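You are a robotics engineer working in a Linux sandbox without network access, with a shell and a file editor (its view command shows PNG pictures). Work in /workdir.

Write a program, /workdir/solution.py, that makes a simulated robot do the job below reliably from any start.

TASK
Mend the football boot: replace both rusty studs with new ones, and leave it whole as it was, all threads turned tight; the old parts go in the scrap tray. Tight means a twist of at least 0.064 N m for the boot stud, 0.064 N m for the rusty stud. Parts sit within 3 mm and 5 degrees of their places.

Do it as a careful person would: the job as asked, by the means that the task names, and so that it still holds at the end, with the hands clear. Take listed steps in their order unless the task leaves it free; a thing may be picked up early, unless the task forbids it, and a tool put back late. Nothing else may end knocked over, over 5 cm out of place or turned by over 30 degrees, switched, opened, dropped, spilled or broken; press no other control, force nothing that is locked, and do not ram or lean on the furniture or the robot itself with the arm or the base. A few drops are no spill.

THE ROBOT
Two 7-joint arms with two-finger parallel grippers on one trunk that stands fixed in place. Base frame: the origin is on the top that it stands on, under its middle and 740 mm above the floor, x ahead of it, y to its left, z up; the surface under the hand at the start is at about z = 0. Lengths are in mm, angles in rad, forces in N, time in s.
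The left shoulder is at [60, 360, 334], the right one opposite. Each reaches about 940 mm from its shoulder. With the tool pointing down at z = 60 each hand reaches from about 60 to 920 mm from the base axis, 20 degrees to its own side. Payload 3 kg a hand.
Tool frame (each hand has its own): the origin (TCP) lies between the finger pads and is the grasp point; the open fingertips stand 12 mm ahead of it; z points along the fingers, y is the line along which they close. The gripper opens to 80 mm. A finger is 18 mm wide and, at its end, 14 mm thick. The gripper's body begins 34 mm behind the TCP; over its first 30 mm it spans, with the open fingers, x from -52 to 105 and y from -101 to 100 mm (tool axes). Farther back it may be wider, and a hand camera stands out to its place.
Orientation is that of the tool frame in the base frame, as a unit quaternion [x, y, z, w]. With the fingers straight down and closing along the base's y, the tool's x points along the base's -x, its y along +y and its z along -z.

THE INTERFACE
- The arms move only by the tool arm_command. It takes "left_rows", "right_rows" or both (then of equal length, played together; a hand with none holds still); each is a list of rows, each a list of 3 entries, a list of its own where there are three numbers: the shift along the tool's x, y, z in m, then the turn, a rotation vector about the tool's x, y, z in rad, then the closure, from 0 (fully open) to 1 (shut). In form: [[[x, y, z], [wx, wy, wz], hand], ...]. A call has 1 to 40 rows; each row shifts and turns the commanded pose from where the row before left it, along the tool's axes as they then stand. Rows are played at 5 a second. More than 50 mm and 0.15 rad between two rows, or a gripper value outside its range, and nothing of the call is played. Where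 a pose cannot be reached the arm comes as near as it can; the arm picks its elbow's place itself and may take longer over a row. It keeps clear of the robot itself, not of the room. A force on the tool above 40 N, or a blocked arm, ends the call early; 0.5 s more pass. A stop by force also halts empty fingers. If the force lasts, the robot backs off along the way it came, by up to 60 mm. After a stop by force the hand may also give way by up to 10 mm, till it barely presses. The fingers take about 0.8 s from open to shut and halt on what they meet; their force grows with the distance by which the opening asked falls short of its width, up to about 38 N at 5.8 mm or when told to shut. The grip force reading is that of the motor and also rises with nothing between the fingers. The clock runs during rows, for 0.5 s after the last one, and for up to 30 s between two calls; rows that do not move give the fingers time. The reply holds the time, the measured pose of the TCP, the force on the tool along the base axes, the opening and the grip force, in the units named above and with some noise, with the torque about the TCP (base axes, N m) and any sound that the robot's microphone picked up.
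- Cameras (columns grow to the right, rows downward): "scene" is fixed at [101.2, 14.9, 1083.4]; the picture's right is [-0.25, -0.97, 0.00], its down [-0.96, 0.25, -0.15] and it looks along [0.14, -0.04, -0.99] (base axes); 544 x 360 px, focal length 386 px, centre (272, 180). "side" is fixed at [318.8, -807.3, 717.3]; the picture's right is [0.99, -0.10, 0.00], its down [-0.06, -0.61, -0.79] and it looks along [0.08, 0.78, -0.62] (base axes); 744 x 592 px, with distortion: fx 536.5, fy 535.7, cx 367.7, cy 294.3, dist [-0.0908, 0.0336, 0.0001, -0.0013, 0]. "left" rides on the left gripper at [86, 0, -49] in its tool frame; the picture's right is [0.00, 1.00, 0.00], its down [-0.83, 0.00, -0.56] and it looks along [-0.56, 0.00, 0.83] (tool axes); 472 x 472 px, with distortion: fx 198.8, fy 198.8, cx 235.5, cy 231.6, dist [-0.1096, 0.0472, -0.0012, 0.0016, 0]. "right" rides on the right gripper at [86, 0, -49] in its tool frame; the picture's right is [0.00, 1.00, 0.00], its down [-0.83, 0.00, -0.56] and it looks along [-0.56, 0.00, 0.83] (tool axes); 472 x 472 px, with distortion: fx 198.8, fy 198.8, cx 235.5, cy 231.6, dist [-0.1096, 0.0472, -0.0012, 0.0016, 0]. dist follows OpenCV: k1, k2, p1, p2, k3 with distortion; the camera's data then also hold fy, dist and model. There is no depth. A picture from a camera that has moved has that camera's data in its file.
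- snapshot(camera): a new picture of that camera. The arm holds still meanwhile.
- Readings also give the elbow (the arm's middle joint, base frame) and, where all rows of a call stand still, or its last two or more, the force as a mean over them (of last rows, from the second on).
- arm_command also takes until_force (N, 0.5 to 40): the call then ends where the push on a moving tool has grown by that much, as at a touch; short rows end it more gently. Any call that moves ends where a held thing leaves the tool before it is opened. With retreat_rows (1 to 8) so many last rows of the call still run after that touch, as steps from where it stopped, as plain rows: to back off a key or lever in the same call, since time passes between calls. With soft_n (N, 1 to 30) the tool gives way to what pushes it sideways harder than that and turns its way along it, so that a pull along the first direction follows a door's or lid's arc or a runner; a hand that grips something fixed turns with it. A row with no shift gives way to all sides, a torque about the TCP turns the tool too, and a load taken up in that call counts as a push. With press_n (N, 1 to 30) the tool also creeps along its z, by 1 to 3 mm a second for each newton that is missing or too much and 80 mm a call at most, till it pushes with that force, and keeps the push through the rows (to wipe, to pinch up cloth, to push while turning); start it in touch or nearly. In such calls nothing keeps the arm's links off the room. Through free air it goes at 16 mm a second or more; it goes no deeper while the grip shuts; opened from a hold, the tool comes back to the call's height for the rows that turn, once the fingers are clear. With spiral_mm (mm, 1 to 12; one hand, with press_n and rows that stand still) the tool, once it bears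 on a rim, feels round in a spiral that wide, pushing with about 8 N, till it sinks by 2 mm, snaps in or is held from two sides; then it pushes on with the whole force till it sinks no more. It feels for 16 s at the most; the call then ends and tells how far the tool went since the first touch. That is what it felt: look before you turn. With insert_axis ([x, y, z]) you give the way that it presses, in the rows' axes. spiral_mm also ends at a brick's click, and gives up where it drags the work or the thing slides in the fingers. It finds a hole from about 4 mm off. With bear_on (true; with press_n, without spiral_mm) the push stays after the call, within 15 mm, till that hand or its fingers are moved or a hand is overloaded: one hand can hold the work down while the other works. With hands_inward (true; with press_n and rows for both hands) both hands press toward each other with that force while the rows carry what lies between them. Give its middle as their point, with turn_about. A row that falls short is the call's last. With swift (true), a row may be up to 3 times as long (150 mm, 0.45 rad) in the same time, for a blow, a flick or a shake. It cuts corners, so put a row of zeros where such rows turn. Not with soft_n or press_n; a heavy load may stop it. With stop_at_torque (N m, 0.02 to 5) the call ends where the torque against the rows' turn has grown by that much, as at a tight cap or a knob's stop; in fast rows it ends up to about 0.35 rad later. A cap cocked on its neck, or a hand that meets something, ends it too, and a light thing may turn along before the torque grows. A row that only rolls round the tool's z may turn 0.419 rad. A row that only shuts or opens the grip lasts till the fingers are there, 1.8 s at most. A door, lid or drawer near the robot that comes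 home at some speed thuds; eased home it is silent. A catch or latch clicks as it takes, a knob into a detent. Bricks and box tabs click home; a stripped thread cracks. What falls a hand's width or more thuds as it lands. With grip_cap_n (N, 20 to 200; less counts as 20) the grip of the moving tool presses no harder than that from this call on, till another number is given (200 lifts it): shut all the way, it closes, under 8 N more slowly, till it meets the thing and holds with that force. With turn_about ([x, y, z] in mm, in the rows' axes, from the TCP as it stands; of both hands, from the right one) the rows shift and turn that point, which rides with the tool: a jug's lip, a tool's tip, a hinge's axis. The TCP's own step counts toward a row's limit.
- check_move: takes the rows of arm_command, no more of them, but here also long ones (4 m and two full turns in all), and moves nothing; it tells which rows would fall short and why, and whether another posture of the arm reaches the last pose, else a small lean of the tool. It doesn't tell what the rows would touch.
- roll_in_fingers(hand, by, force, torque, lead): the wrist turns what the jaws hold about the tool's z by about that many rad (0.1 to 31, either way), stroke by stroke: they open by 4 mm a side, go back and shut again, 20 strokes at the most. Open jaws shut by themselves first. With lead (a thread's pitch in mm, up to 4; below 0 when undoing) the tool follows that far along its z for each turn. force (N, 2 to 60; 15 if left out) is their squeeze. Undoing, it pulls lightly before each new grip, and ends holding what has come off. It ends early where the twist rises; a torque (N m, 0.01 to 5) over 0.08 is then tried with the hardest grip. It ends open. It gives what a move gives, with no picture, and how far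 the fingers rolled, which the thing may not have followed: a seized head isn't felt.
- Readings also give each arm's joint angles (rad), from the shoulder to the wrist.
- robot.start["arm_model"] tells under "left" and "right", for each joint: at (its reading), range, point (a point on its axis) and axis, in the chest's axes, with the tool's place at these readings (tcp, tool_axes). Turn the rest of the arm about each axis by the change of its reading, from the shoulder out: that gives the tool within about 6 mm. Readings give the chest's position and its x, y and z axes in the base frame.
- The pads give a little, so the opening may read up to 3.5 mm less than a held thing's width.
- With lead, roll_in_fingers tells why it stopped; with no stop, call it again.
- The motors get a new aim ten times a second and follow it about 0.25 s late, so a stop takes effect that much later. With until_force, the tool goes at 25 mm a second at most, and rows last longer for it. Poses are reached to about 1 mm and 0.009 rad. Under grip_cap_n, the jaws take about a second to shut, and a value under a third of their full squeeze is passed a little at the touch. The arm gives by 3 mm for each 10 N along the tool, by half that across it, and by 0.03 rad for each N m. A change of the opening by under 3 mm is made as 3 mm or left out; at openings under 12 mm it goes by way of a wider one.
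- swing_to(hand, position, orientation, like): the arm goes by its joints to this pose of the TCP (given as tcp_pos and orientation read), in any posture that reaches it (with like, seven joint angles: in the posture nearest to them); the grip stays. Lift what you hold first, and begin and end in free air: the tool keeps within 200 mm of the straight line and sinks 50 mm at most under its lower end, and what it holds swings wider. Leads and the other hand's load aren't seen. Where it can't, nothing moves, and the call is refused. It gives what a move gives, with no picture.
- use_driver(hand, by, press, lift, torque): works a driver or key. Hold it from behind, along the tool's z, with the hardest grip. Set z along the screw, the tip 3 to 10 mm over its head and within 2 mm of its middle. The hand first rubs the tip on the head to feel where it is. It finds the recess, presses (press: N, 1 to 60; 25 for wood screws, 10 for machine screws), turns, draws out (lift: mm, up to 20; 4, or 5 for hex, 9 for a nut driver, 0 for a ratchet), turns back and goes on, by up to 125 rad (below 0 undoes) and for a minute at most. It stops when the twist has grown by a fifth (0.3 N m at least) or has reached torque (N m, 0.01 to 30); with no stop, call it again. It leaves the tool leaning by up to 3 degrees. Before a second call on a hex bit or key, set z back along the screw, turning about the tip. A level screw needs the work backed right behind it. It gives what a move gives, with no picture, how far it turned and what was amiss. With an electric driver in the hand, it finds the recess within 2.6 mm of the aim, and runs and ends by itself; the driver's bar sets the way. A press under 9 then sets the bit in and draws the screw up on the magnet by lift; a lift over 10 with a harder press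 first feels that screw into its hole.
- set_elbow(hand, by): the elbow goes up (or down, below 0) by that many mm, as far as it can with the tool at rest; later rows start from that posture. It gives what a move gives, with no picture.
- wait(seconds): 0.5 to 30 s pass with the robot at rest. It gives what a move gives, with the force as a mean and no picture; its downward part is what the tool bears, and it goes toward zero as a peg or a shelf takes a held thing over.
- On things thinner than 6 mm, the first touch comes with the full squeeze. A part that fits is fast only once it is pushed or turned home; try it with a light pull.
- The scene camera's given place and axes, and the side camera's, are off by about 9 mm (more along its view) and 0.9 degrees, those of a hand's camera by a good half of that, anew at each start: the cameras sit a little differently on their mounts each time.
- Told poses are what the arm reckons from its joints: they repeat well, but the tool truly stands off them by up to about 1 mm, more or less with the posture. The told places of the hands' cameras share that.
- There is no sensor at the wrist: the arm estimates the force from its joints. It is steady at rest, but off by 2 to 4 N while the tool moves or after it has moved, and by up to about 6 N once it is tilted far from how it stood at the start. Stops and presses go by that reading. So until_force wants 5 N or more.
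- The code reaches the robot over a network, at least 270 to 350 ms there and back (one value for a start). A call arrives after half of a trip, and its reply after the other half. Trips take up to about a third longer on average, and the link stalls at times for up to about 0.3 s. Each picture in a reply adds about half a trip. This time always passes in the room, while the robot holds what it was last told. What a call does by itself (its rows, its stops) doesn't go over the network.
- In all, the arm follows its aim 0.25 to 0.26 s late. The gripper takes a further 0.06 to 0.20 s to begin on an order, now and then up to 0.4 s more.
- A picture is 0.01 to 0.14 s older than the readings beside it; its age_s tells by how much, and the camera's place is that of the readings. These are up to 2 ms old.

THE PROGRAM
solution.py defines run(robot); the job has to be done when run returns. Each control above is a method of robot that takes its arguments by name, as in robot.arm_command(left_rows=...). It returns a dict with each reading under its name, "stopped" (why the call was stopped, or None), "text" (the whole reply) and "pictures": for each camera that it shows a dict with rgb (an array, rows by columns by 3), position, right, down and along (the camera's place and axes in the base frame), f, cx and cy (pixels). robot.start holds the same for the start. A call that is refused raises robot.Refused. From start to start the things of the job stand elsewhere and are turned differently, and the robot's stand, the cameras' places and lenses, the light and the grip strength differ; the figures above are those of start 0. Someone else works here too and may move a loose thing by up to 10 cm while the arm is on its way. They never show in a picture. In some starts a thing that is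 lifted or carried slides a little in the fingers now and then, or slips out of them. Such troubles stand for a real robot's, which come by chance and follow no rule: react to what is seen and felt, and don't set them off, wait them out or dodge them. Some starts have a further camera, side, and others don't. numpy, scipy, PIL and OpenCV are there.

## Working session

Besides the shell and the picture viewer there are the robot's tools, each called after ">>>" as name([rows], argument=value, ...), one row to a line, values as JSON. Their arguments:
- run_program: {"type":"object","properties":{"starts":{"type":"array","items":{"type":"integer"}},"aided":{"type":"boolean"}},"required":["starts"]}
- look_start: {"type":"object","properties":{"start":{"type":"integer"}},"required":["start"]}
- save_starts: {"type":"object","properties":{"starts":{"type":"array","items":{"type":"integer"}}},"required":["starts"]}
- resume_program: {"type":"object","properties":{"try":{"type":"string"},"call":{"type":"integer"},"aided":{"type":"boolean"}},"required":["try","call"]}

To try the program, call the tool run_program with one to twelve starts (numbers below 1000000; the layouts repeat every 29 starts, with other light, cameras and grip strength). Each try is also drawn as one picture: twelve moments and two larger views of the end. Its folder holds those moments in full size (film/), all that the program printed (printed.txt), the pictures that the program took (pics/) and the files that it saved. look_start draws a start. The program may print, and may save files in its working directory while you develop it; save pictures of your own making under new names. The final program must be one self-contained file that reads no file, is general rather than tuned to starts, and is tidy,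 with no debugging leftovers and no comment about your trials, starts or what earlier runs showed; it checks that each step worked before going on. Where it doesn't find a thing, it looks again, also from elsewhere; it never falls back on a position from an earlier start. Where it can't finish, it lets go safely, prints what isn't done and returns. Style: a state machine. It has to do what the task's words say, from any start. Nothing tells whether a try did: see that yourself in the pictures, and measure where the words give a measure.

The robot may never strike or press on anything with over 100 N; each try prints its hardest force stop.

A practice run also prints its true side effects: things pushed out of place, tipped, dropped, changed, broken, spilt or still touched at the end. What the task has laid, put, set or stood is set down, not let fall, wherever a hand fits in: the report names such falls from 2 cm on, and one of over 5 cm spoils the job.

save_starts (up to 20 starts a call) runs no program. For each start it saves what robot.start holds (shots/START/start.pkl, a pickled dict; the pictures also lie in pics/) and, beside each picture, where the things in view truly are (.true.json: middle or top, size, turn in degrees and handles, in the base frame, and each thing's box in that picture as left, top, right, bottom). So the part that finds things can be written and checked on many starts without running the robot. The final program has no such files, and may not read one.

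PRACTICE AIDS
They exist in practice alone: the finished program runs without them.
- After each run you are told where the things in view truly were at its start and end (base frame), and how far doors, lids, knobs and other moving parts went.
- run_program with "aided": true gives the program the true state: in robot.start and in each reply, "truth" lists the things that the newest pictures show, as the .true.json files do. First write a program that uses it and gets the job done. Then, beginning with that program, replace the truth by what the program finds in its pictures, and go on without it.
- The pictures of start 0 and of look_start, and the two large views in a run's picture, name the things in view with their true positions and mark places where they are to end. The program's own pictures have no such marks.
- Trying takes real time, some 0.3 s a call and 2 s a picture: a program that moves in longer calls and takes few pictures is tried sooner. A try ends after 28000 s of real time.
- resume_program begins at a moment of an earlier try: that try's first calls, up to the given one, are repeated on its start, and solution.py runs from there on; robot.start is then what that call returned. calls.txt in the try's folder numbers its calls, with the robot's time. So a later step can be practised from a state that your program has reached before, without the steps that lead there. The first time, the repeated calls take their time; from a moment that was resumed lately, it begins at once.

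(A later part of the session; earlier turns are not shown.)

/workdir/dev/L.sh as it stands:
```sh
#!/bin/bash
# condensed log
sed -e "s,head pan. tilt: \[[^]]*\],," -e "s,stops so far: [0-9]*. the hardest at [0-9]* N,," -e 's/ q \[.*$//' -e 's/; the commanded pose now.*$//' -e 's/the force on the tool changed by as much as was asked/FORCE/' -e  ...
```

>>> run_program(starts=[95,97,98,101,102,104,107,109,110,111,113,114])

```text
start 95: the program ran to its end; ended at 1302 s after 274 calls; force stops 0; side effects: none; picture: runs/047_start95/film.png
truly, at the start (base frame, mm): boot stud middle [266.0, 8.0, 150.0], turned -90.0 degrees; boot stud middle [387.0, -247.0, 8.0], turned -98.0 degrees; boot stud middle [276.0, -118.0, 150.0], turned -90.0 degrees; boot stud middle [215.0, -118.0, 150.0], turned -90.0 degrees; boot stud middle [119.0, -114.0, 8.0], turned 96.0 degrees; boot stud middle [216.0, -174.0, 150.0], turned -90.0 degrees; rusty stud middle [226.0, 8.0, 150.0], turned -90.0 degrees; rusty stud middle [276.0, -174.0, 150.0], turned -90.0 degrees; scrap top [430.0, 169.0, 4.0], turned -87.0 degrees; leaflet middle [692.0, -76.0, 133.0], turned -88.0 degrees; scrap tray middle [430.0, 169.0, 14.0], turned -87.0 degrees
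truly, at the end (base frame, mm): boot stud middle [266.0, 8.0, 150.0], turned -90.0 degrees; boot stud middle [226.0, 8.0, 150.0], turned 143.0 degrees; boot stud middle [276.0, -118.0, 150.0], turned -90.0 degrees; boot stud middle [215.0, -118.0, 150.0], turned -90.0 degrees; boot stud middle [276.0, -174.0, 150.0], turned -77.0 degrees; boot stud middle [216.0, -174.0, 150.0], turned -90.0 degrees; rusty stud middle [424.0, 196.0, 17.0], turned 150.0 degrees; rusty stud middle [429.0, 142.0, 17.0], turned -150.0 degrees; scrap top [431.0, 169.0, 4.0], turned -87.0 degrees
undone [] states 29

start 97: the program ran to its end; ended at 1304 s after 256 calls; force stops 0; side effects: none; picture: runs/047_start97/film.png
truly, at the start (base frame, mm): boot stud middle [266.0, 108.0, 150.0], turned -90.0 degrees; boot stud middle [229.0, -347.0, 8.0], turned 127.0 degrees; boot stud middle [276.0, -18.0, 150.0], turned -90.0 degrees; boot stud middle [215.0, -18.0, 150.0], turned -90.0 degrees; boot stud middle [339.0, -198.0, 8.0], turned 46.0 degrees; boot stud middle [216.0, -74.0, 150.0], turned -90.0 degrees; rusty stud middle [226.0, 108.0, 150.0], turned -90.0 degrees; rusty stud middle [276.0, -74.0, 150.0], turned -90.0 degrees; scrap top [317.0, 323.0, 4.0], turned -122.0 degrees; leaflet middle [663.0, 28.0, 133.0], turned -107.0 degrees
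truly, at the end (base frame, mm): boot stud middle [266.0, 108.0, 150.0], turned -90.0 degrees; boot stud middle [226.0, 108.0, 150.0], turned -122.0 degrees; boot stud middle [276.0, -18.0, 150.0], turned -90.0 degrees; boot stud middle [215.0, -18.0, 150.0], turned -90.0 degrees; boot stud middle [276.0, -74.0, 150.0], turned -73.0 degrees; boot stud middle [216.0, -74.0, 150.0], turned -90.0 degrees; rusty stud middle [333.0, 343.0, 17.0], turned -60.0 degrees; rusty stud middle [304.0, 296.0, 17.0], turned -120.0 degrees; scrap top [318.0, 325.0, 4.0], turned -122.0 degrees
undone [] states 29

start 98: the program ran to its end; ended at 1350 s after 319 calls; force stops 0; side effects: none; picture: runs/047_start98/film.png
truly, at the start (base frame, mm): boot stud middle [266.0, 108.0, 150.0], turned -90.0 degrees; boot stud middle [333.0, -208.0, 8.0], turned -9.0 degrees; boot stud middle [276.0, -18.0, 150.0], turned -90.0 degrees; boot stud middle [215.0, -18.0, 150.0], turned -90.0 degrees; boot stud middle [390.0, -288.0, 8.0], turned 38.0 degrees; boot stud middle [216.0, -74.0, 150.0], turned -90.0 degrees; rusty stud middle [226.0, 108.0, 150.0], turned -90.0 degrees; rusty stud middle [276.0, -74.0, 150.0], turned -90.0 degrees; scrap top [316.0, 326.0, 4.0], turned -80.0 degrees; leaflet middle [614.0, 125.0, 133.0], turned -80.0 degrees
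truly, at the end (base frame, mm): boot stud middle [266.0, 108.0, 150.0], turned -90.0 degrees; boot stud middle [226.0, 108.0, 150.0], turned 13.0 degrees; boot stud middle [276.0, -18.0, 150.0], turned -90.0 degrees; boot stud middle [215.0, -18.0, 150.0], turned -90.0 degrees; boot stud middle [276.0, -74.0, 150.0], turned 57.0 degrees; boot stud middle [216.0, -74.0, 150.0], turned -90.0 degrees; rusty stud middle [316.0, 351.0, 17.0], turned -151.0 degrees; rusty stud middle [326.0, 297.0, 17.0], turned -90.0 degrees; scrap top [316.0, 329.0, 4.0], turned -80.0 degrees
TROUBLE pick 229 the left hand has lost its stud
undone [] states 34

start 101: the program ran to its end; ended at 1565 s after 328 calls; force stops 1, the hardest at 40 N; side effects: none; picture: runs/047_start101/film.png
truly, at the start (base frame, mm): boot stud middle [266.0, 58.0, 150.0], turned -90.0 degrees; boot stud middle [214.0, -217.0, 8.0], turned -56.0 degrees; boot stud middle [276.0, -68.0, 150.0], turned -90.0 degrees; boot stud middle [215.0, -68.0, 150.0], turned -90.0 degrees; boot stud middle [397.0, -296.0, 8.0], turned -13.0 degrees; boot stud middle [216.0, -124.0, 150.0], turned -90.0 degrees; rusty stud middle [226.0, 58.0, 150.0], turned -90.0 degrees; rusty stud middle [276.0, -124.0, 150.0], turned -90.0 degrees; scrap top [284.0, 266.0, 4.0], turned -100.0 degrees; leaflet middle [665.0, -14.0, 133.0], turned -108.0 degrees
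truly, at the end (base frame, mm): boot stud middle [266.0, 58.0, 150.0], turned -90.0 degrees; boot stud middle [276.0, -124.0, 150.0], turned -45.0 degrees; boot stud middle [276.0, -68.0, 150.0], turned -90.0 degrees; boot stud middle [215.0, -68.0, 150.0], turned -90.0 degrees; boot stud middle [226.0, 58.0, 150.0], turned -46.0 degrees; boot stud middle [216.0, -124.0, 150.0], turned -90.0 degrees; rusty stud middle [291.0, 291.0, 17.0], turned 150.0 degrees; rusty stud middle [282.0, 236.0, 17.0], turned -150.0 degrees; scrap top [284.0, 266.0, 4.0], turned -100.0 degrees
undone [] states 32

start 102: the program ran to its end; ended at 1260 s after 232 calls; force stops 0; side effects: none; picture: runs/047_start102/film.png
truly, at the start (base frame, mm): boot stud middle [266.0, 208.0, 150.0], turned -90.0 degrees; boot stud middle [370.0, -264.0, 8.0], turned 34.0 degrees; boot stud middle [276.0, 82.0, 150.0], turned -90.0 degrees; boot stud middle [215.0, 82.0, 150.0], turned -90.0 degrees; boot stud middle [177.0, -94.0, 8.0], turned -152.0 degrees; boot stud middle [216.0, 26.0, 150.0], turned -90.0 degrees; rusty stud middle [226.0, 208.0, 150.0], turned -90.0 degrees; rusty stud middle [276.0, 26.0, 150.0], turned -90.0 degrees; scrap top [327.0, 338.0, 4.0], turned -95.0 degrees; leaflet middle [554.0, 46.0, 133.0], turned -81.0 degrees; scrap tray middle [327.0, 338.0, 14.0], turned -95.0 degrees
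truly, at the end (base frame, mm): boot stud middle [266.0, 208.0, 150.0], turned -90.0 degrees; boot stud middle [226.0, 208.0, 150.0], turned -76.0 degrees; boot stud middle [276.0, 82.0, 150.0], turned -90.0 degrees; boot stud middle [215.0, 82.0, 150.0], turned -90.0 degrees; boot stud middle [276.0, 26.0, 150.0], turned -150.0 degrees; boot stud middle [216.0, 26.0, 150.0], turned -90.0 degrees; rusty stud middle [317.0, 319.0, 12.0], turned 161.0 degrees; rusty stud middle [329.0, 363.0, 17.0], turned -90.0 degrees; scrap top [328.0, 338.0, 4.0], turned -95.0 degrees
undone [] states 25

start 104: the program ran to its end; ended at 1412 s after 292 calls; force stops 0; side effects: none; picture: runs/047_start104/film.png
truly, at the start (base frame, mm): boot stud middle [266.0, 158.0, 150.0], turned -90.0 degrees; boot stud middle [334.0, 38.0, 8.0], turned 40.0 degrees; boot stud middle [276.0, 32.0, 150.0], turned -90.0 degrees; boot stud middle [215.0, 32.0, 150.0], turned -90.0 degrees; boot stud middle [275.0, -124.0, 8.0], turned -179.0 degrees; boot stud middle [216.0, -24.0, 150.0], turned -90.0 degrees; rusty stud middle [226.0, 158.0, 150.0], turned -90.0 degrees; rusty stud middle [276.0, -24.0, 150.0], turned -90.0 degrees; scrap top [361.0, 249.0, 4.0], turned -103.0 degrees; leaflet middle [669.0, 86.0, 133.0], turned -90.0 degrees; scrap tray middle [361.0, 249.0, 14.0], turned -103.0 degrees
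truly, at the end (base frame, mm): boot stud middle [266.0, 158.0, 150.0], turned -90.0 degrees; boot stud middle [276.0, -24.0, 150.0], turned -74.0 degrees; boot stud middle [276.0, 32.0, 150.0], turned -90.0 degrees; boot stud middle [215.0, 32.0, 150.0], turned -90.0 degrees; boot stud middle [226.0, 158.0, 150.0], turned -121.0 degrees; boot stud middle [216.0, -24.0, 150.0], turned -90.0 degrees; rusty stud middle [355.0, 232.0, 12.0], turned -138.0 degrees; rusty stud middle [369.0, 274.0, 17.0], turned 0.0 degrees; scrap top [362.0, 251.0, 4.0], turned -103.0 degrees
undone [] states 32

start 107: the program ran to its end; ended at 1385 s after 279 calls; force stops 0; side effects: none; picture: runs/047_start107/film.png
truly, at the start (base frame, mm): boot stud middle [266.0, 8.0, 150.0], turned -90.0 degrees; boot stud middle [385.0, -452.0, 8.0], turned 10.0 degrees; boot stud middle [276.0, -118.0, 150.0], turned -90.0 degrees; boot stud middle [215.0, -118.0, 150.0], turned -90.0 degrees; boot stud middle [371.0, -108.0, 8.0], turned -177.0 degrees; boot stud middle [216.0, -174.0, 150.0], turned -90.0 degrees; rusty stud middle [226.0, 8.0, 150.0], turned -90.0 degrees; rusty stud middle [276.0, -174.0, 150.0], turned -90.0 degrees; scrap top [162.0, 103.0, 4.0], turned 133.0 degrees; leaflet middle [556.0, -85.0, 133.0], turned -100.0 degrees
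truly, at the end (base frame, mm): boot stud middle [266.0, 8.0, 150.0], turned -90.0 degrees; boot stud middle [276.0, -174.0, 150.0], turned -135.0 degrees; boot stud middle [276.0, -118.0, 150.0], turned -90.0 degrees; boot stud middle [215.0, -118.0, 150.0], turned -90.0 degrees; boot stud middle [226.0, 8.0, 150.0], turned 30.0 degrees; boot stud middle [216.0, -174.0, 150.0], turned -90.0 degrees; rusty stud middle [182.0, 80.0, 17.0], turned 30.0 degrees; rusty stud middle [144.0, 121.0, 17.0], turned 120.0 degrees; scrap top [162.0, 104.0, 4.0], turned 133.0 degrees
undone [] states 28

start 109: the program ran to its end; ended at 1123 s after 193 calls; force stops 0; side effects: none; picture: runs/047_start109/film.png
truly, at the start (base frame, mm): boot stud middle [266.0, 108.0, 150.0], turned -90.0 degrees; boot stud middle [315.0, -349.0, 8.0], turned 96.0 degrees; boot stud middle [276.0, -18.0, 150.0], turned -90.0 degrees; boot stud middle [215.0, -18.0, 150.0], turned -90.0 degrees; boot stud middle [358.0, -339.0, 8.0], turned -169.0 degrees; boot stud middle [216.0, -74.0, 150.0], turned -90.0 degrees; rusty stud middle [226.0, 108.0, 150.0], turned -90.0 degrees; rusty stud middle [276.0, -74.0, 150.0], turned -90.0 degrees; scrap top [399.0, 270.0, 4.0], turned -60.0 degrees; scrap tray middle [399.0, 270.0, 14.0], turned -60.0 degrees; leaflet middle [663.0, 41.0, 133.0], turned -84.0 degrees
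truly, at the end (base frame, mm): boot stud middle [266.0, 108.0, 150.0], turned -90.0 degrees; boot stud middle [226.0, 108.0, 150.0], turned -31.0 degrees; boot stud middle [276.0, -18.0, 150.0], turned -90.0 degrees; boot stud middle [215.0, -18.0, 150.0], turned -90.0 degrees; boot stud middle [276.0, -74.0, 150.0], turned -150.0 degrees; boot stud middle [216.0, -74.0, 150.0], turned -90.0 degrees; rusty stud middle [388.0, 293.0, 17.0], turned -180.0 degrees; rusty stud middle [416.0, 244.0, 17.0], turned -60.0 degrees; scrap top [399.0, 270.0, 4.0], turned -60.0 degrees
undone [] states 22

start 110: the program ran to its end; ended at 1166 s after 195 calls; force stops 0; side effects: none; picture: runs/047_start110/film.png
truly, at the start (base frame, mm): boot stud middle [266.0, 208.0, 150.0], turned -90.0 degrees; boot stud middle [386.0, 8.0, 8.0], turned -63.0 degrees; boot stud middle [276.0, 82.0, 150.0], turned -90.0 degrees; boot stud middle [215.0, 82.0, 150.0], turned -90.0 degrees; boot stud middle [208.0, -167.0, 8.0], turned 158.0 degrees; boot stud middle [216.0, 26.0, 150.0], turned -90.0 degrees; rusty stud middle [226.0, 208.0, 150.0], turned -90.0 degrees; rusty stud middle [276.0, 26.0, 150.0], turned -90.0 degrees; scrap top [323.0, 336.0, 4.0], turned -53.0 degrees; leaflet middle [564.0, 9.0, 133.0], turned -84.0 degrees; scrap tray middle [323.0, 336.0, 14.0], turned -53.0 degrees
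truly, at the end (base frame, mm): boot stud middle [266.0, 208.0, 150.0], turned -90.0 degrees; boot stud middle [276.0, 26.0, 150.0], turned -121.0 degrees; boot stud middle [276.0, 82.0, 150.0], turned -90.0 degrees; boot stud middle [215.0, 82.0, 150.0], turned -90.0 degrees; boot stud middle [226.0, 208.0, 150.0], turned 146.0 degrees; boot stud middle [216.0, 26.0, 150.0], turned -90.0 degrees; rusty stud middle [329.0, 320.0, 12.0], turned -141.0 degrees; rusty stud middle [307.0, 354.0, 17.0], turned -120.0 degrees; scrap top [323.0, 337.0, 4.0], turned -53.0 degrees
undone [] states 22

start 111: the program ran to its end; ended at 1231 s after 245 calls; force stops 1, the hardest at 42 N; side effects: none; picture: runs/047_start111/film.png
truly, at the start (base frame, mm): boot stud middle [266.0, 58.0, 150.0], turned -90.0 degrees; boot stud middle [372.0, -137.0, 8.0], turned 151.0 degrees; boot stud middle [276.0, -68.0, 150.0], turned -90.0 degrees; boot stud middle [215.0, -68.0, 150.0], turned -90.0 degrees; boot stud middle [318.0, -240.0, 8.0], turned 24.0 degrees; boot stud middle [216.0, -124.0, 150.0], turned -90.0 degrees; rusty stud middle [226.0, 58.0, 150.0], turned -90.0 degrees; rusty stud middle [276.0, -124.0, 150.0], turned -90.0 degrees; scrap top [419.0, 170.0, 4.0], turned -93.0 degrees; leaflet middle [674.0, -121.0, 133.0], turned -105.0 degrees
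truly, at the end (base frame, mm): boot stud middle [266.0, 58.0, 150.0], turned -90.0 degrees; boot stud middle [276.0, -124.0, 150.0], turned -90.0 degrees; boot stud middle [276.0, -68.0, 150.0], turned -90.0 degrees; boot stud middle [215.0, -68.0, 150.0], turned -90.0 degrees; boot stud middle [226.0, 58.0, 150.0], turned -76.0 degrees; boot stud middle [216.0, -124.0, 150.0], turned -90.0 degrees; rusty stud middle [419.0, 139.0, 17.0], turned -150.0 degrees; rusty stud middle [422.0, 195.0, 17.0], turned -150.0 degrees; scrap top [420.0, 170.0, 4.0], turned -93.0 degrees
undone [] states 25

start 113: the program ran to its end; ended at 1314 s after 267 calls; force stops 0; side effects: none; picture: runs/047_start113/film.png
truly, at the start (base frame, mm): boot stud middle [166.0, 58.0, 150.0], turned -90.0 degrees; boot stud middle [256.0, -207.0, 8.0], turned 34.0 degrees; boot stud middle [176.0, -68.0, 150.0], turned -90.0 degrees; boot stud middle [115.0, -68.0, 150.0], turned -90.0 degrees; boot stud middle [293.0, -323.0, 8.0], turned -164.0 degrees; boot stud middle [116.0, -124.0, 150.0], turned -90.0 degrees; rusty stud middle [126.0, 58.0, 150.0], turned -90.0 degrees; rusty stud middle [176.0, -124.0, 150.0], turned -90.0 degrees; scrap top [284.0, 259.0, 4.0], turned -85.0 degrees; leaflet middle [531.0, -68.0, 133.0], turned -81.0 degrees
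truly, at the end (base frame, mm): boot stud middle [166.0, 58.0, 150.0], turned -90.0 degrees; boot stud middle [126.0, 58.0, 150.0], turned 134.0 degrees; boot stud middle [176.0, -68.0, 150.0], turned -90.0 degrees; boot stud middle [115.0, -68.0, 150.0], turned -90.0 degrees; boot stud middle [176.0, -124.0, 150.0], turned -74.0 degrees; boot stud middle [116.0, -124.0, 150.0], turned -90.0 degrees; rusty stud middle [284.0, 285.0, 17.0], turned 150.0 degrees; rusty stud middle [287.0, 230.0, 17.0], turned -90.0 degrees; scrap top [285.0, 259.0, 4.0], turned -85.0 degrees
undone [] states 29

start 114: the program ran to its end; ended at 1234 s after 222 calls; force stops 0; side effects: none; picture: runs/047_start114/film.png
truly, at the start (base frame, mm): boot stud middle [266.0, 208.0, 150.0], turned -90.0 degrees; boot stud middle [245.0, -175.0, 8.0], turned -174.0 degrees; boot stud middle [276.0, 82.0, 150.0], turned -90.0 degrees; boot stud middle [215.0, 82.0, 150.0], turned -90.0 degrees; boot stud middle [210.0, -184.0, 8.0], turned -156.0 degrees; boot stud middle [216.0, 26.0, 150.0], turned -90.0 degrees; rusty stud middle [226.0, 208.0, 150.0], turned -90.0 degrees; rusty stud middle [276.0, 26.0, 150.0], turned -90.0 degrees; scrap top [398.0, 37.0, 4.0], turned 99.0 degrees; leaflet middle [609.0, 24.0, 133.0], turned -98.0 degrees
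truly, at the end (base frame, mm): boot stud middle [266.0, 208.0, 150.0], turned -90.0 degrees; boot stud middle [276.0, 26.0, 150.0], turned -120.0 degrees; boot stud middle [276.0, 82.0, 150.0], turned -90.0 degrees; boot stud middle [215.0, 82.0, 150.0], turned -90.0 degrees; boot stud middle [226.0, 208.0, 150.0], turned -76.0 degrees; boot stud middle [216.0, 26.0, 150.0], turned -90.0 degrees; rusty stud middle [397.0, 47.0, 12.0], turned 100.0 degrees; rusty stud middle [400.0, 10.0, 17.0], turned -60.0 degrees; scrap top [398.0, 37.0, 4.0], turned 99.0 degrees
undone [] states 25
```

```bash
cd /workdir && ls && ls runs | tail -20 && wc -l src/*.py && cat dev/b.sh && cat dev/S.sh
```

```text
dev
pics
runs
shots
solution.py
src
src_bak1
src_bak2
src_bak3
src_bak4
start0
tmp
041_start32
041_start61
041_start63
042_start3
043_start3
044_start63
045_start61
046_start61
047_start101
047_start102
047_start104
047_start107
047_start109
047_start110
047_start111
047_start113
047_start114
047_start95
047_start97
047_start98
   66 src/a_head.py
  229 src/b_arm.py
  174 src/c_plan.py
  217 src/d_things.py
  188 src/e_body.py
  121 src/f_view.py
   97 src/g_find.py
  151 src/h_studs.py
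  470 src/i_job.py
   19 src/z_run.py
 1732 total
#!/bin/bash
# usage: b.sh files...   (concatenates into solution.py)
cd /workdir; cat "$@" > solution.py; python3 -c "import ast;ast.parse(open('solution.py').read())"; wc -l solution.py
#!/bin/bash
# S.sh dir from to [width]: log lines between two call numbers
/workdir/dev/L.sh $1/log.txt 400 | awk -v a=$2 -v b=$3 '/^\[[0-9]+\]/{n=substr($1,2)+0} n>=a&&n<=b' | sed -e "s/'insert_axis': \[[^]]*\]//; s/the [a-z]* tool went since the first touch://; s/stopped in row/stop/; s/arm_c //; s/'force': 15, //" | cut -c1-${4:-170}
```

```bash
cd /workdir && for s in 101 111 98; do echo == $s; ls runs/047_start$s | head -20; grep -n -i "stop" runs/047_start$s/log.txt | grep -i -v "torque\|twist" | head -20; done
```

```text
== 101
calls.txt
film
film.png
j000.pkl
j016.pkl
j035.pkl
j047.pkl
j070.pkl
j079.pkl
j105.pkl
j116.pkl
j125.pkl
j141.pkl
j152.pkl
j165.pkl
j174.pkl
j196.pkl
j216.pkl
j230.pkl
j241.pkl
41:[31] t238 roll_ l  {'force': 15, 'by': -25, 'lead': -0.4} -> [276.1, -123.9, 163.6] w 15.4 F [-1.3, 0.4, -0.9]  fingers rolled: -9.25 strokes: 4 stopped: it has come off its thread and is still held
56:[44] t269 arm_c l 21 {'until_force': 6} -> [281.7, 235.5, 21.1] w 15.0 F [-1.0, 1.5, 0.3]  stopped in row 15 (left hand): the force on the tool changed by as much as was asked; the commanded pose now lies on the row's line, as far along as the tool got
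57:[45] t270 arm_c l 8 {'until_force': 6} -> [281.6, 235.5, 21.1] w 15.0 F [-0.8, 1.5, -0.3]  stopped in row 3 (left hand): the force on the tool changed by as much as was asked; the commanded pose now lies on the row's line, as far along as the tool got
80:[66] t485 roll_ r  {'force': 15, 'by': -25, 'lead': -0.4} -> [226.3, 57.7, 164.7] w 15.4 F [0.9, 1.1, -0.4]  fingers rolled: -6.283 strokes: 3 stopped: it has come off its thread and is still held
92:[76] t509 arm_c r 21 {'until_force': 6} -> [291.9, 291.2, 21.5] w 15.0 F [-0.5, 0.5, 1.1]  stopped in row 16 (right hand): the force on the tool changed by as much as was asked; the commanded pose now lies on the row's line, as far along as the tool got
93:[77] t511 arm_c r 8 {'until_force': 6} -> [291.2, 291.5, 21.6] w 15.0 F [-1.0, 1.6, 1.0]  stopped in row 5 (right hand): the force on the tool changed by as much as was asked; the commanded pose now lies on the row's line, as far along as the tool got
150:[122] t643 arm_c l 21 {'until_force': 6} -> [440.0, 240.1, 13.8] w 24.2 F [0.3, -0.2, 0.0]  stopped in row 18 (left hand): the force on the tool changed by as much as was asked; the commanded pose now lies on the row's line, as far along as the tool got
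151:[123] t645 arm_c l 6 {'until_force': 6} -> [440.0, 240.1, 13.7] w 24.2 F [0.4, -0.1, 0.8]  stopped in row 4 (left hand): the force on the tool changed by as much as was asked; the commanded pose now lies on the row's line, as far along as the tool got
181:[148] t698 arm_c r 20 {'until_force': 6} -> [283.4, -122.1, 157.5] w 16.8 F [1.6, 2.0, -1.9]  stopped in row 17 (right hand): the force on the tool changed by as much as was asked; the commanded pose now lies on the row's line, as far along as the tool got
182:[149] t700 arm_c r 6 {'until_force': 6} -> [283.4, -122.1, 157.5] w 16.8 F [1.5, 2.1, -1.9]  stopped in row 3 (right hand): the force on the tool changed by as much as was asked; the commanded pose now lies on the row's line, as far along as the tool got
183:[150] t704 arm_c r 3 {'press_n': 6, 'spiral_mm': 5, 'insert_axis': [-0.977327568067655, -0.007515753982037291, 0.21159947574851073]} -> [283.4, -122.0, 157.5] w 16.8 F [1.5, 1.2, -1.3]  the right tool went since the first touch: [0.0, 0.0, 0.0] stopped in row 3 (right hand): it sank and bears again, or is held from two sides; the commanded pose is now the measured one
196:[161] t750 roll_ l  {'force': 15, 'by': -25, 'lead': -0.4} -> [275.0, -124.0, 164.3] w 15.3 F [0.6, -1.1, -3.0]  fingers rolled: -2.443 strokes: 3 stopped: it has come off its thread and is still held
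207:[170] t771 arm_c l 21 {'until_force': 6} -> [225.5, 58.0, 159.5] w 15.0 F [-0.1, 2.2, -0.6]  stopped in row 16 (left hand): the force on the tool changed by as much as was asked; the commanded pose now lies on the row's line, as far along as the tool got
208:[171] t773 arm_c l 7 {'until_force': 6} -> [225.5, 58.0, 159.5] w 15.0 F [-0.4, 2.6, 0.1]  stopped in row 4 (left hand): the force on the tool changed by as much as was asked; the commanded pose now lies on the row's line, as far along as the tool got
209:[172] t777 arm_c l 3 {'press_n': 6, 'spiral_mm': 5, 'insert_axis': [-1.2246467991473532e-16, 0.0, 1.0]} -> [225.6, 58.0, 159.4] w 15.0 F [-0.2, 2.5, 0.7]  the left tool went since the first touch: [0.0, 0.0, -0.1] stopped in row 3 (left hand): it sank and bears again, or is held from two sides; the commanded pose is now the measured one
287:[238] t1160 arm_c l 21 {'until_force': 6} -> [439.9, 239.6, 17.4] w 23.7 F [-1.3, -0.8, 0.5]  stopped in row 15 (left hand): the force on the tool changed by as much as was asked; the commanded pose now lies on the row's line, as far along as the tool got
288:[239] t1162 arm_c l 9 {'until_force': 6} -> [439.9, 239.5, 17.3] w 23.7 F [-1.4, -0.8, -0.3]  stopped in row 4 (left hand): the force on the tool changed by as much as was asked; the commanded pose now lies on the row's line, as far along as the tool got
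321:[267] t1218 arm_c r 20 {'until_force': 6} -> [282.2, -122.4, 157.7] w 16.9 F [2.6, 3.0, 0.1]  stopped in row 16 (right hand): the force on the tool changed by as much as was asked; the commanded pose now lies on the row's line, as far along as the tool got
322:[268] t1220 arm_c r 7 {'until_force': 6} -> [282.3, -122.4, 157.7] w 16.9 F [2.9, 3.2, -0.3]  stopped in row 4 (right hand): the force on the tool changed by as much as was asked; the commanded pose now lies on the row's line, as far along as the tool got
324:[270] t1239 arm_c r 9 {'until_force': 6} -> [281.3, -123.1, 158.4] w 15.1 F [-1.1, 1.7, -0.7]  stopped in row 3 (right hand): the force on the tool changed by as much as was asked; the commanded pose now lies on the row's line, as far along as the tool got
== 111
calls.txt
film
film.png
j000.pkl
j016.pkl
j035.pkl
j045.pkl
j067.pkl
j078.pkl
j103.pkl
j127.pkl
j138.pkl
j150.pkl
j170.pkl
j179.pkl
j187.pkl
j207.pkl
j218.pkl
j241.pkl
log.txt
41:[31] t232 roll_ l  {'force': 15, 'by': -25, 'lead': -0.4} -> [275.8, -123.4, 164.3] w 15.3 F [-3.0, 1.2, -0.6]  fingers rolled: -9.25 strokes: 4 stopped: it has come off its thread and is still held
54:[42] t257 arm_c l 21 {'until_force': 6} -> [421.6, 194.7, 21.3] w 15.1 F [-1.4, 1.6, -0.9]  stopped in row 18 (left hand): the force on the tool changed by as much as was asked; the commanded pose now lies on the row's line, as far along as the tool got
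55:[43] t259 arm_c l 8 {'until_force': 6} -> [421.2, 194.2, 21.4] w 15.1 F [-1.1, 1.2, -1.4]  stopped in row 4 (left hand): the force on the tool changed by as much as was asked; the commanded pose now lies on the row's line, as far along as the tool got
77:[63] t480 roll_ r  {'force': 15, 'by': -25, 'lead': -0.4} -> [225.0, 57.4, 163.3] w 15.3 F [-1.7, -2.7, -0.7]  fingers rolled: -9.599 strokes: 4 stopped: it has come off its thread and is still held
91:[75] t509 arm_c r 22 {'until_force': 6} -> [418.1, 139.7, 21.2] w 15.3 F [-0.8, -0.7, 1.5]  stopped in row 18 (right hand): the force on the tool changed by as much as was asked; the commanded pose now lies on the row's line, as far along as the tool got
92:[76] t510 arm_c r 8 {'until_force': 6} -> [417.8, 139.4, 21.2] w 15.3 F [-1.2, -0.8, 0.9]  stopped in row 5 (right hand): the force on the tool changed by as much as was asked; the commanded pose now lies on the row's line, as far along as the tool got
146:[123] t602 arm_c l 21 {'until_force': 6} -> [283.6, -131.1, 157.0] w 15.1 F [-2.5, -3.7, -2.3]  stopped in row 16 (left hand): the force on the tool changed by as much as was asked; the commanded pose now lies on the row's line, as far along as the tool got
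147:[124] t603 arm_c l 8 {'until_force': 6} -> [283.7, -131.1, 156.9] w 15.0 F [-3.3, -3.2, -2.1]  stopped in row 4 (left hand): the force on the tool changed by as much as was asked; the commanded pose now lies on the row's line, as far along as the tool got
148:[125] t618 arm_c l 3 {'press_n': 6, 'spiral_mm': 5, 'insert_axis': [-0.9767281050357173, -0.0020531740740175708, 0.21447142772303823]} -> [283.7, -131.6, 156.3] w 14.8 F [-4.5, -0.4, -0.8]  the left tool went since the first touch: [0.1, -0.7, -0.5] stopped in row 3 (left hand): it sank and bears again, or is held from two sides; the commanded pose is now the measured one
159:[134] t651 roll_ l  {'force': 15, 'by': -25, 'lead': -0.4} -> [276.6, -123.3, 164.1] w 17.4 F [-1.3, 0.3, -2.1]  fingers rolled: -2.967 strokes: 2 stopped: it has come off its thread and is still held
171:[144] t675 arm_c l 21 {'until_force': 6} -> [225.9, 57.3, 163.1] w 15.1 F [-2.2, 1.9, -0.3]  stopped in row 13 (left hand): the force on the tool changed by as much as was asked; the commanded pose now lies on the row's line, as far along as the tool got
172:[145] t676 arm_c l 10 {'until_force': 6} -> [225.8, 57.2, 163.1] w 15.1 F [-2.3, 1.4, -0.4]  stopped in row 3 (left hand): the force on the tool changed by as much as was asked; the commanded pose now lies on the row's line, as far along as the tool got
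173:[146] t680 arm_c l 3 {'press_n': 6, 'spiral_mm': 5, 'insert_axis': [-1.2246467991473532e-16, 0.0, 1.0]} -> [223.8, 58.8, 162.7] w 14.8 F [-5.4, 3.7, 1.9]  the left tool went since the first touch: [-2.1, 1.7, -0.5] stops so far: 1, the hardest at 42 N stopped in row 3 (left hand): the force on the tool passed its limit at 42 N (the readings are from after the stop); the commanded pose is now the measured one
174:[147] t681 arm_c l 9 {'until_force': 6} -> [223.8, 58.7, 162.8] w 14.8 F [-4.0, 4.2, 1.4]  stops so far: 1, the hardest at 42 N stopped in row 3 (left hand): the force on the tool changed by as much as was asked; the commanded pose now lies on the row's line, as far along as the tool got
175:[148] t683 arm_c l 8 {'until_force': 6} -> [223.8, 58.7, 162.9] w 14.8 F [-4.2, 4.3, 0.7]  stops so far: 1, the hardest at 42 N stopped in row 4 (left hand): the force on the tool changed by as much as was asked; the commanded pose now lies on the row's line, as far along as the tool got
176:[149] t684 arm_c l 1  -> [223.7, 58.7, 162.9] w 26.7 F [-1.8, 0.0, -0.2]  stops so far: 1, the hardest at 42 N
177:[150] t688 arm_c l 15 {'until_force': 15} -> [226.0, 56.6, 209.1] w 26.7 F [-2.1, 0.8, -2.9]  stops so far: 1, the hardest at 42 N
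180:[151] t691 swing l   -> [386.7, 59.2, 462.2] w 26.7 F [-3.1, 0.4, -3.6] dq 0.03 stops so far: 1, the hardest at 42 N q [ 0.03 -0.52  0.54  2.2   0.38  1.33 -0.28]
181:[152] t694 swing l   -> [528.1, 359.1, 638.0] w 26.7 F [-1.8, 2.2, -0.2] dq 0.00 stops so far: 1, the hardest at 42 N q [-0.   -0.3   0.    1.65  0.    1.6  -0.78]
182:[153] t695 arm_c r 1  -> [528.1, -360.3, 638.1] w 26.3 F [0.4, 0.1, 0.5]  stops so far: 1, the hardest at 42 N
== 98
calls.txt
film
film.png
j000.pkl
j014.pkl
j035.pkl
j044.pkl
j062.pkl
j071.pkl
j094.pkl
j105.pkl
j113.pkl
j129.pkl
j141.pkl
j152.pkl
j162.pkl
j179.pkl
j196.pkl
j229.pkl
j249.pkl
41:[31] t232 roll_ r  {'force': 15, 'by': -25, 'lead': -0.4} -> [275.9, -73.8, 163.8] w 15.4 F [-0.7, 0.0, 0.1]  fingers rolled: -9.599 strokes: 4 stopped: it has come off its thread and is still held
53:[41] t260 arm_c r 21 {'until_force': 6} -> [324.9, 294.5, 25.9] w 14.7 F [-0.1, -0.7, 0.8]  stopped in row 13 (right hand): the force on the tool changed by as much as was asked; the commanded pose now lies on the row's line, as far along as the tool got
54:[42] t261 arm_c r 12 {'until_force': 6} -> [325.2, 294.8, 25.9] w 14.7 F [-0.1, -0.3, 0.8]  stopped in row 5 (right hand): the force on the tool changed by as much as was asked; the commanded pose now lies on the row's line, as far along as the tool got
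72:[58] t467 roll_ r  {'force': 15, 'by': -25, 'lead': -0.4} -> [226.3, 107.2, 163.5] w 17.4 F [0.4, 1.3, 1.6]  fingers rolled: -6.283 strokes: 3 stopped: it has come off its thread and is still held
84:[68] t493 arm_c r 20 {'until_force': 6} -> [316.2, 350.8, 21.1] w 15.0 F [-0.6, -0.7, 0.5]  stopped in row 19 (right hand): the force on the tool changed by as much as was asked; the commanded pose now lies on the row's line, as far along as the tool got
85:[69] t495 arm_c r 8 {'until_force': 6} -> [315.8, 350.6, 21.1] w 15.0 F [-1.1, -0.1, 0.8]  stopped in row 5 (right hand): the force on the tool changed by as much as was asked; the commanded pose now lies on the row's line, as far along as the tool got
136:[110] t614 arm_c l 21 {'until_force': 6} -> [519.3, -319.6, 15.3] w 17.1 F [0.9, 1.8, 3.2]  stopped in row 19 (left hand): the force on the tool changed by as much as was asked; the commanded pose now lies on the row's line, as far along as the tool got
137:[111] t616 arm_c l 6 {'until_force': 6} -> [519.4, -319.9, 15.3] w 17.1 F [0.5, 2.1, 3.1]  stopped in row 5 (left hand): the force on the tool changed by as much as was asked; the commanded pose now lies on the row's line, as far along as the tool got
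168:[137] t669 arm_c r 21 {'until_force': 6} -> [283.0, -72.3, 159.8] w 16.8 F [0.0, 2.8, -1.8]  stopped in row 13 (right hand): the force on the tool changed by as much as was asked; the commanded pose now lies on the row's line, as far along as the tool got
169:[138] t671 arm_c r 10 {'until_force': 6} -> [283.0, -72.5, 158.0] w 16.8 F [0.7, 3.2, -1.2]  stopped in row 5 (right hand): the force on the tool changed by as much as was asked; the commanded pose now lies on the row's line, as far along as the tool got
170:[139] t675 arm_c r 3 {'press_n': 6, 'spiral_mm': 5, 'insert_axis': [-0.9780128702103975, 0.0019888208170020256, 0.20853505771111547]} -> [283.1, -72.6, 158.0] w 16.6 F [-0.1, 2.6, -1.4]  the right tool went since the first touch: [0.0, -0.1, 0.0] stopped in row 3 (right hand): it sank and bears again, or is held from two sides; the commanded pose is now the measured one
181:[148] t716 roll_ r  {'force': 15, 'by': -25, 'lead': -0.4} -> [275.9, -74.1, 165.2] w 15.2 F [-1.2, 0.2, 0.3]  fingers rolled: -2.985 strokes: 3 stopped: it has come off its thread and is still held
193:[158] t741 arm_c r 20 {'until_force': 6} -> [225.7, 107.7, 160.0] w 15.0 F [0.0, -0.3, 0.6]  stopped in row 15 (right hand): the force on the tool changed by as much as was asked; the commanded pose now lies on the row's line, as far along as the tool got
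194:[159] t743 arm_c r 7 {'until_force': 6} -> [225.7, 107.7, 160.0] w 15.0 F [0.2, -0.2, 0.7]  stopped in row 4 (right hand): the force on the tool changed by as much as was asked; the commanded pose now lies on the row's line, as far along as the tool got
195:[160] t749 arm_c r 3 {'press_n': 6, 'spiral_mm': 5, 'insert_axis': [-1.2246467991473532e-16, 0.0, 1.0]} -> [225.7, 107.7, 159.8] w 15.0 F [-0.2, -0.4, 0.6]  the right tool went since the first touch: [-0.1, -0.1, -0.2] stopped in row 3 (right hand): it sank and bears again, or is held from two sides; the commanded pose is now the measured one
253:[208] t1011 arm_c l 18 {'until_force': 15} -> [369.9, -311.5, 14.3] w 39.4 F [2.1, 0.6, 0.3]  stopped in row 3 (left hand): the force on the tool changed by as much as was asked; the commanded pose now lies on the row's line, as far along as the tool got
254:[209] t1012 arm_c l 18 {'until_force': 15} -> [370.9, -312.5, 14.4] w 36.5 F [5.7, -3.1, 1.5]  stopped in row 3 (left hand): the force on the tool changed by as much as was asked; the commanded pose now lies on the row's line, as far along as the tool got
255:[211] t1014 arm_c l 19 {'until_force': 15} -> [371.3, -312.9, 14.5] w 35.2 F [1.7, -2.9, 1.2]  stopped in row 4 (left hand): the force on the tool changed by as much as was asked; the commanded pose now lies on the row's line, as far along as the tool got
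256:[212] t1016 arm_c l 18 {'until_force': 15} -> [372.0, -313.4, 14.6] w 33.4 F [3.1, -3.5, 0.6]  stopped in row 3 (left hand): the force on the tool changed by as much as was asked; the commanded pose now lies on the row's line, as far along as the tool got
257:[214] t1017 arm_c l 19 {'until_force': 15} -> [373.1, -314.4, 14.7] w 30.7 F [4.4, 0.7, 0.1]  stopped in row 3 (left hand): the force on the tool changed by as much as was asked; the commanded pose now lies on the row's line, as far along as the tool got
```

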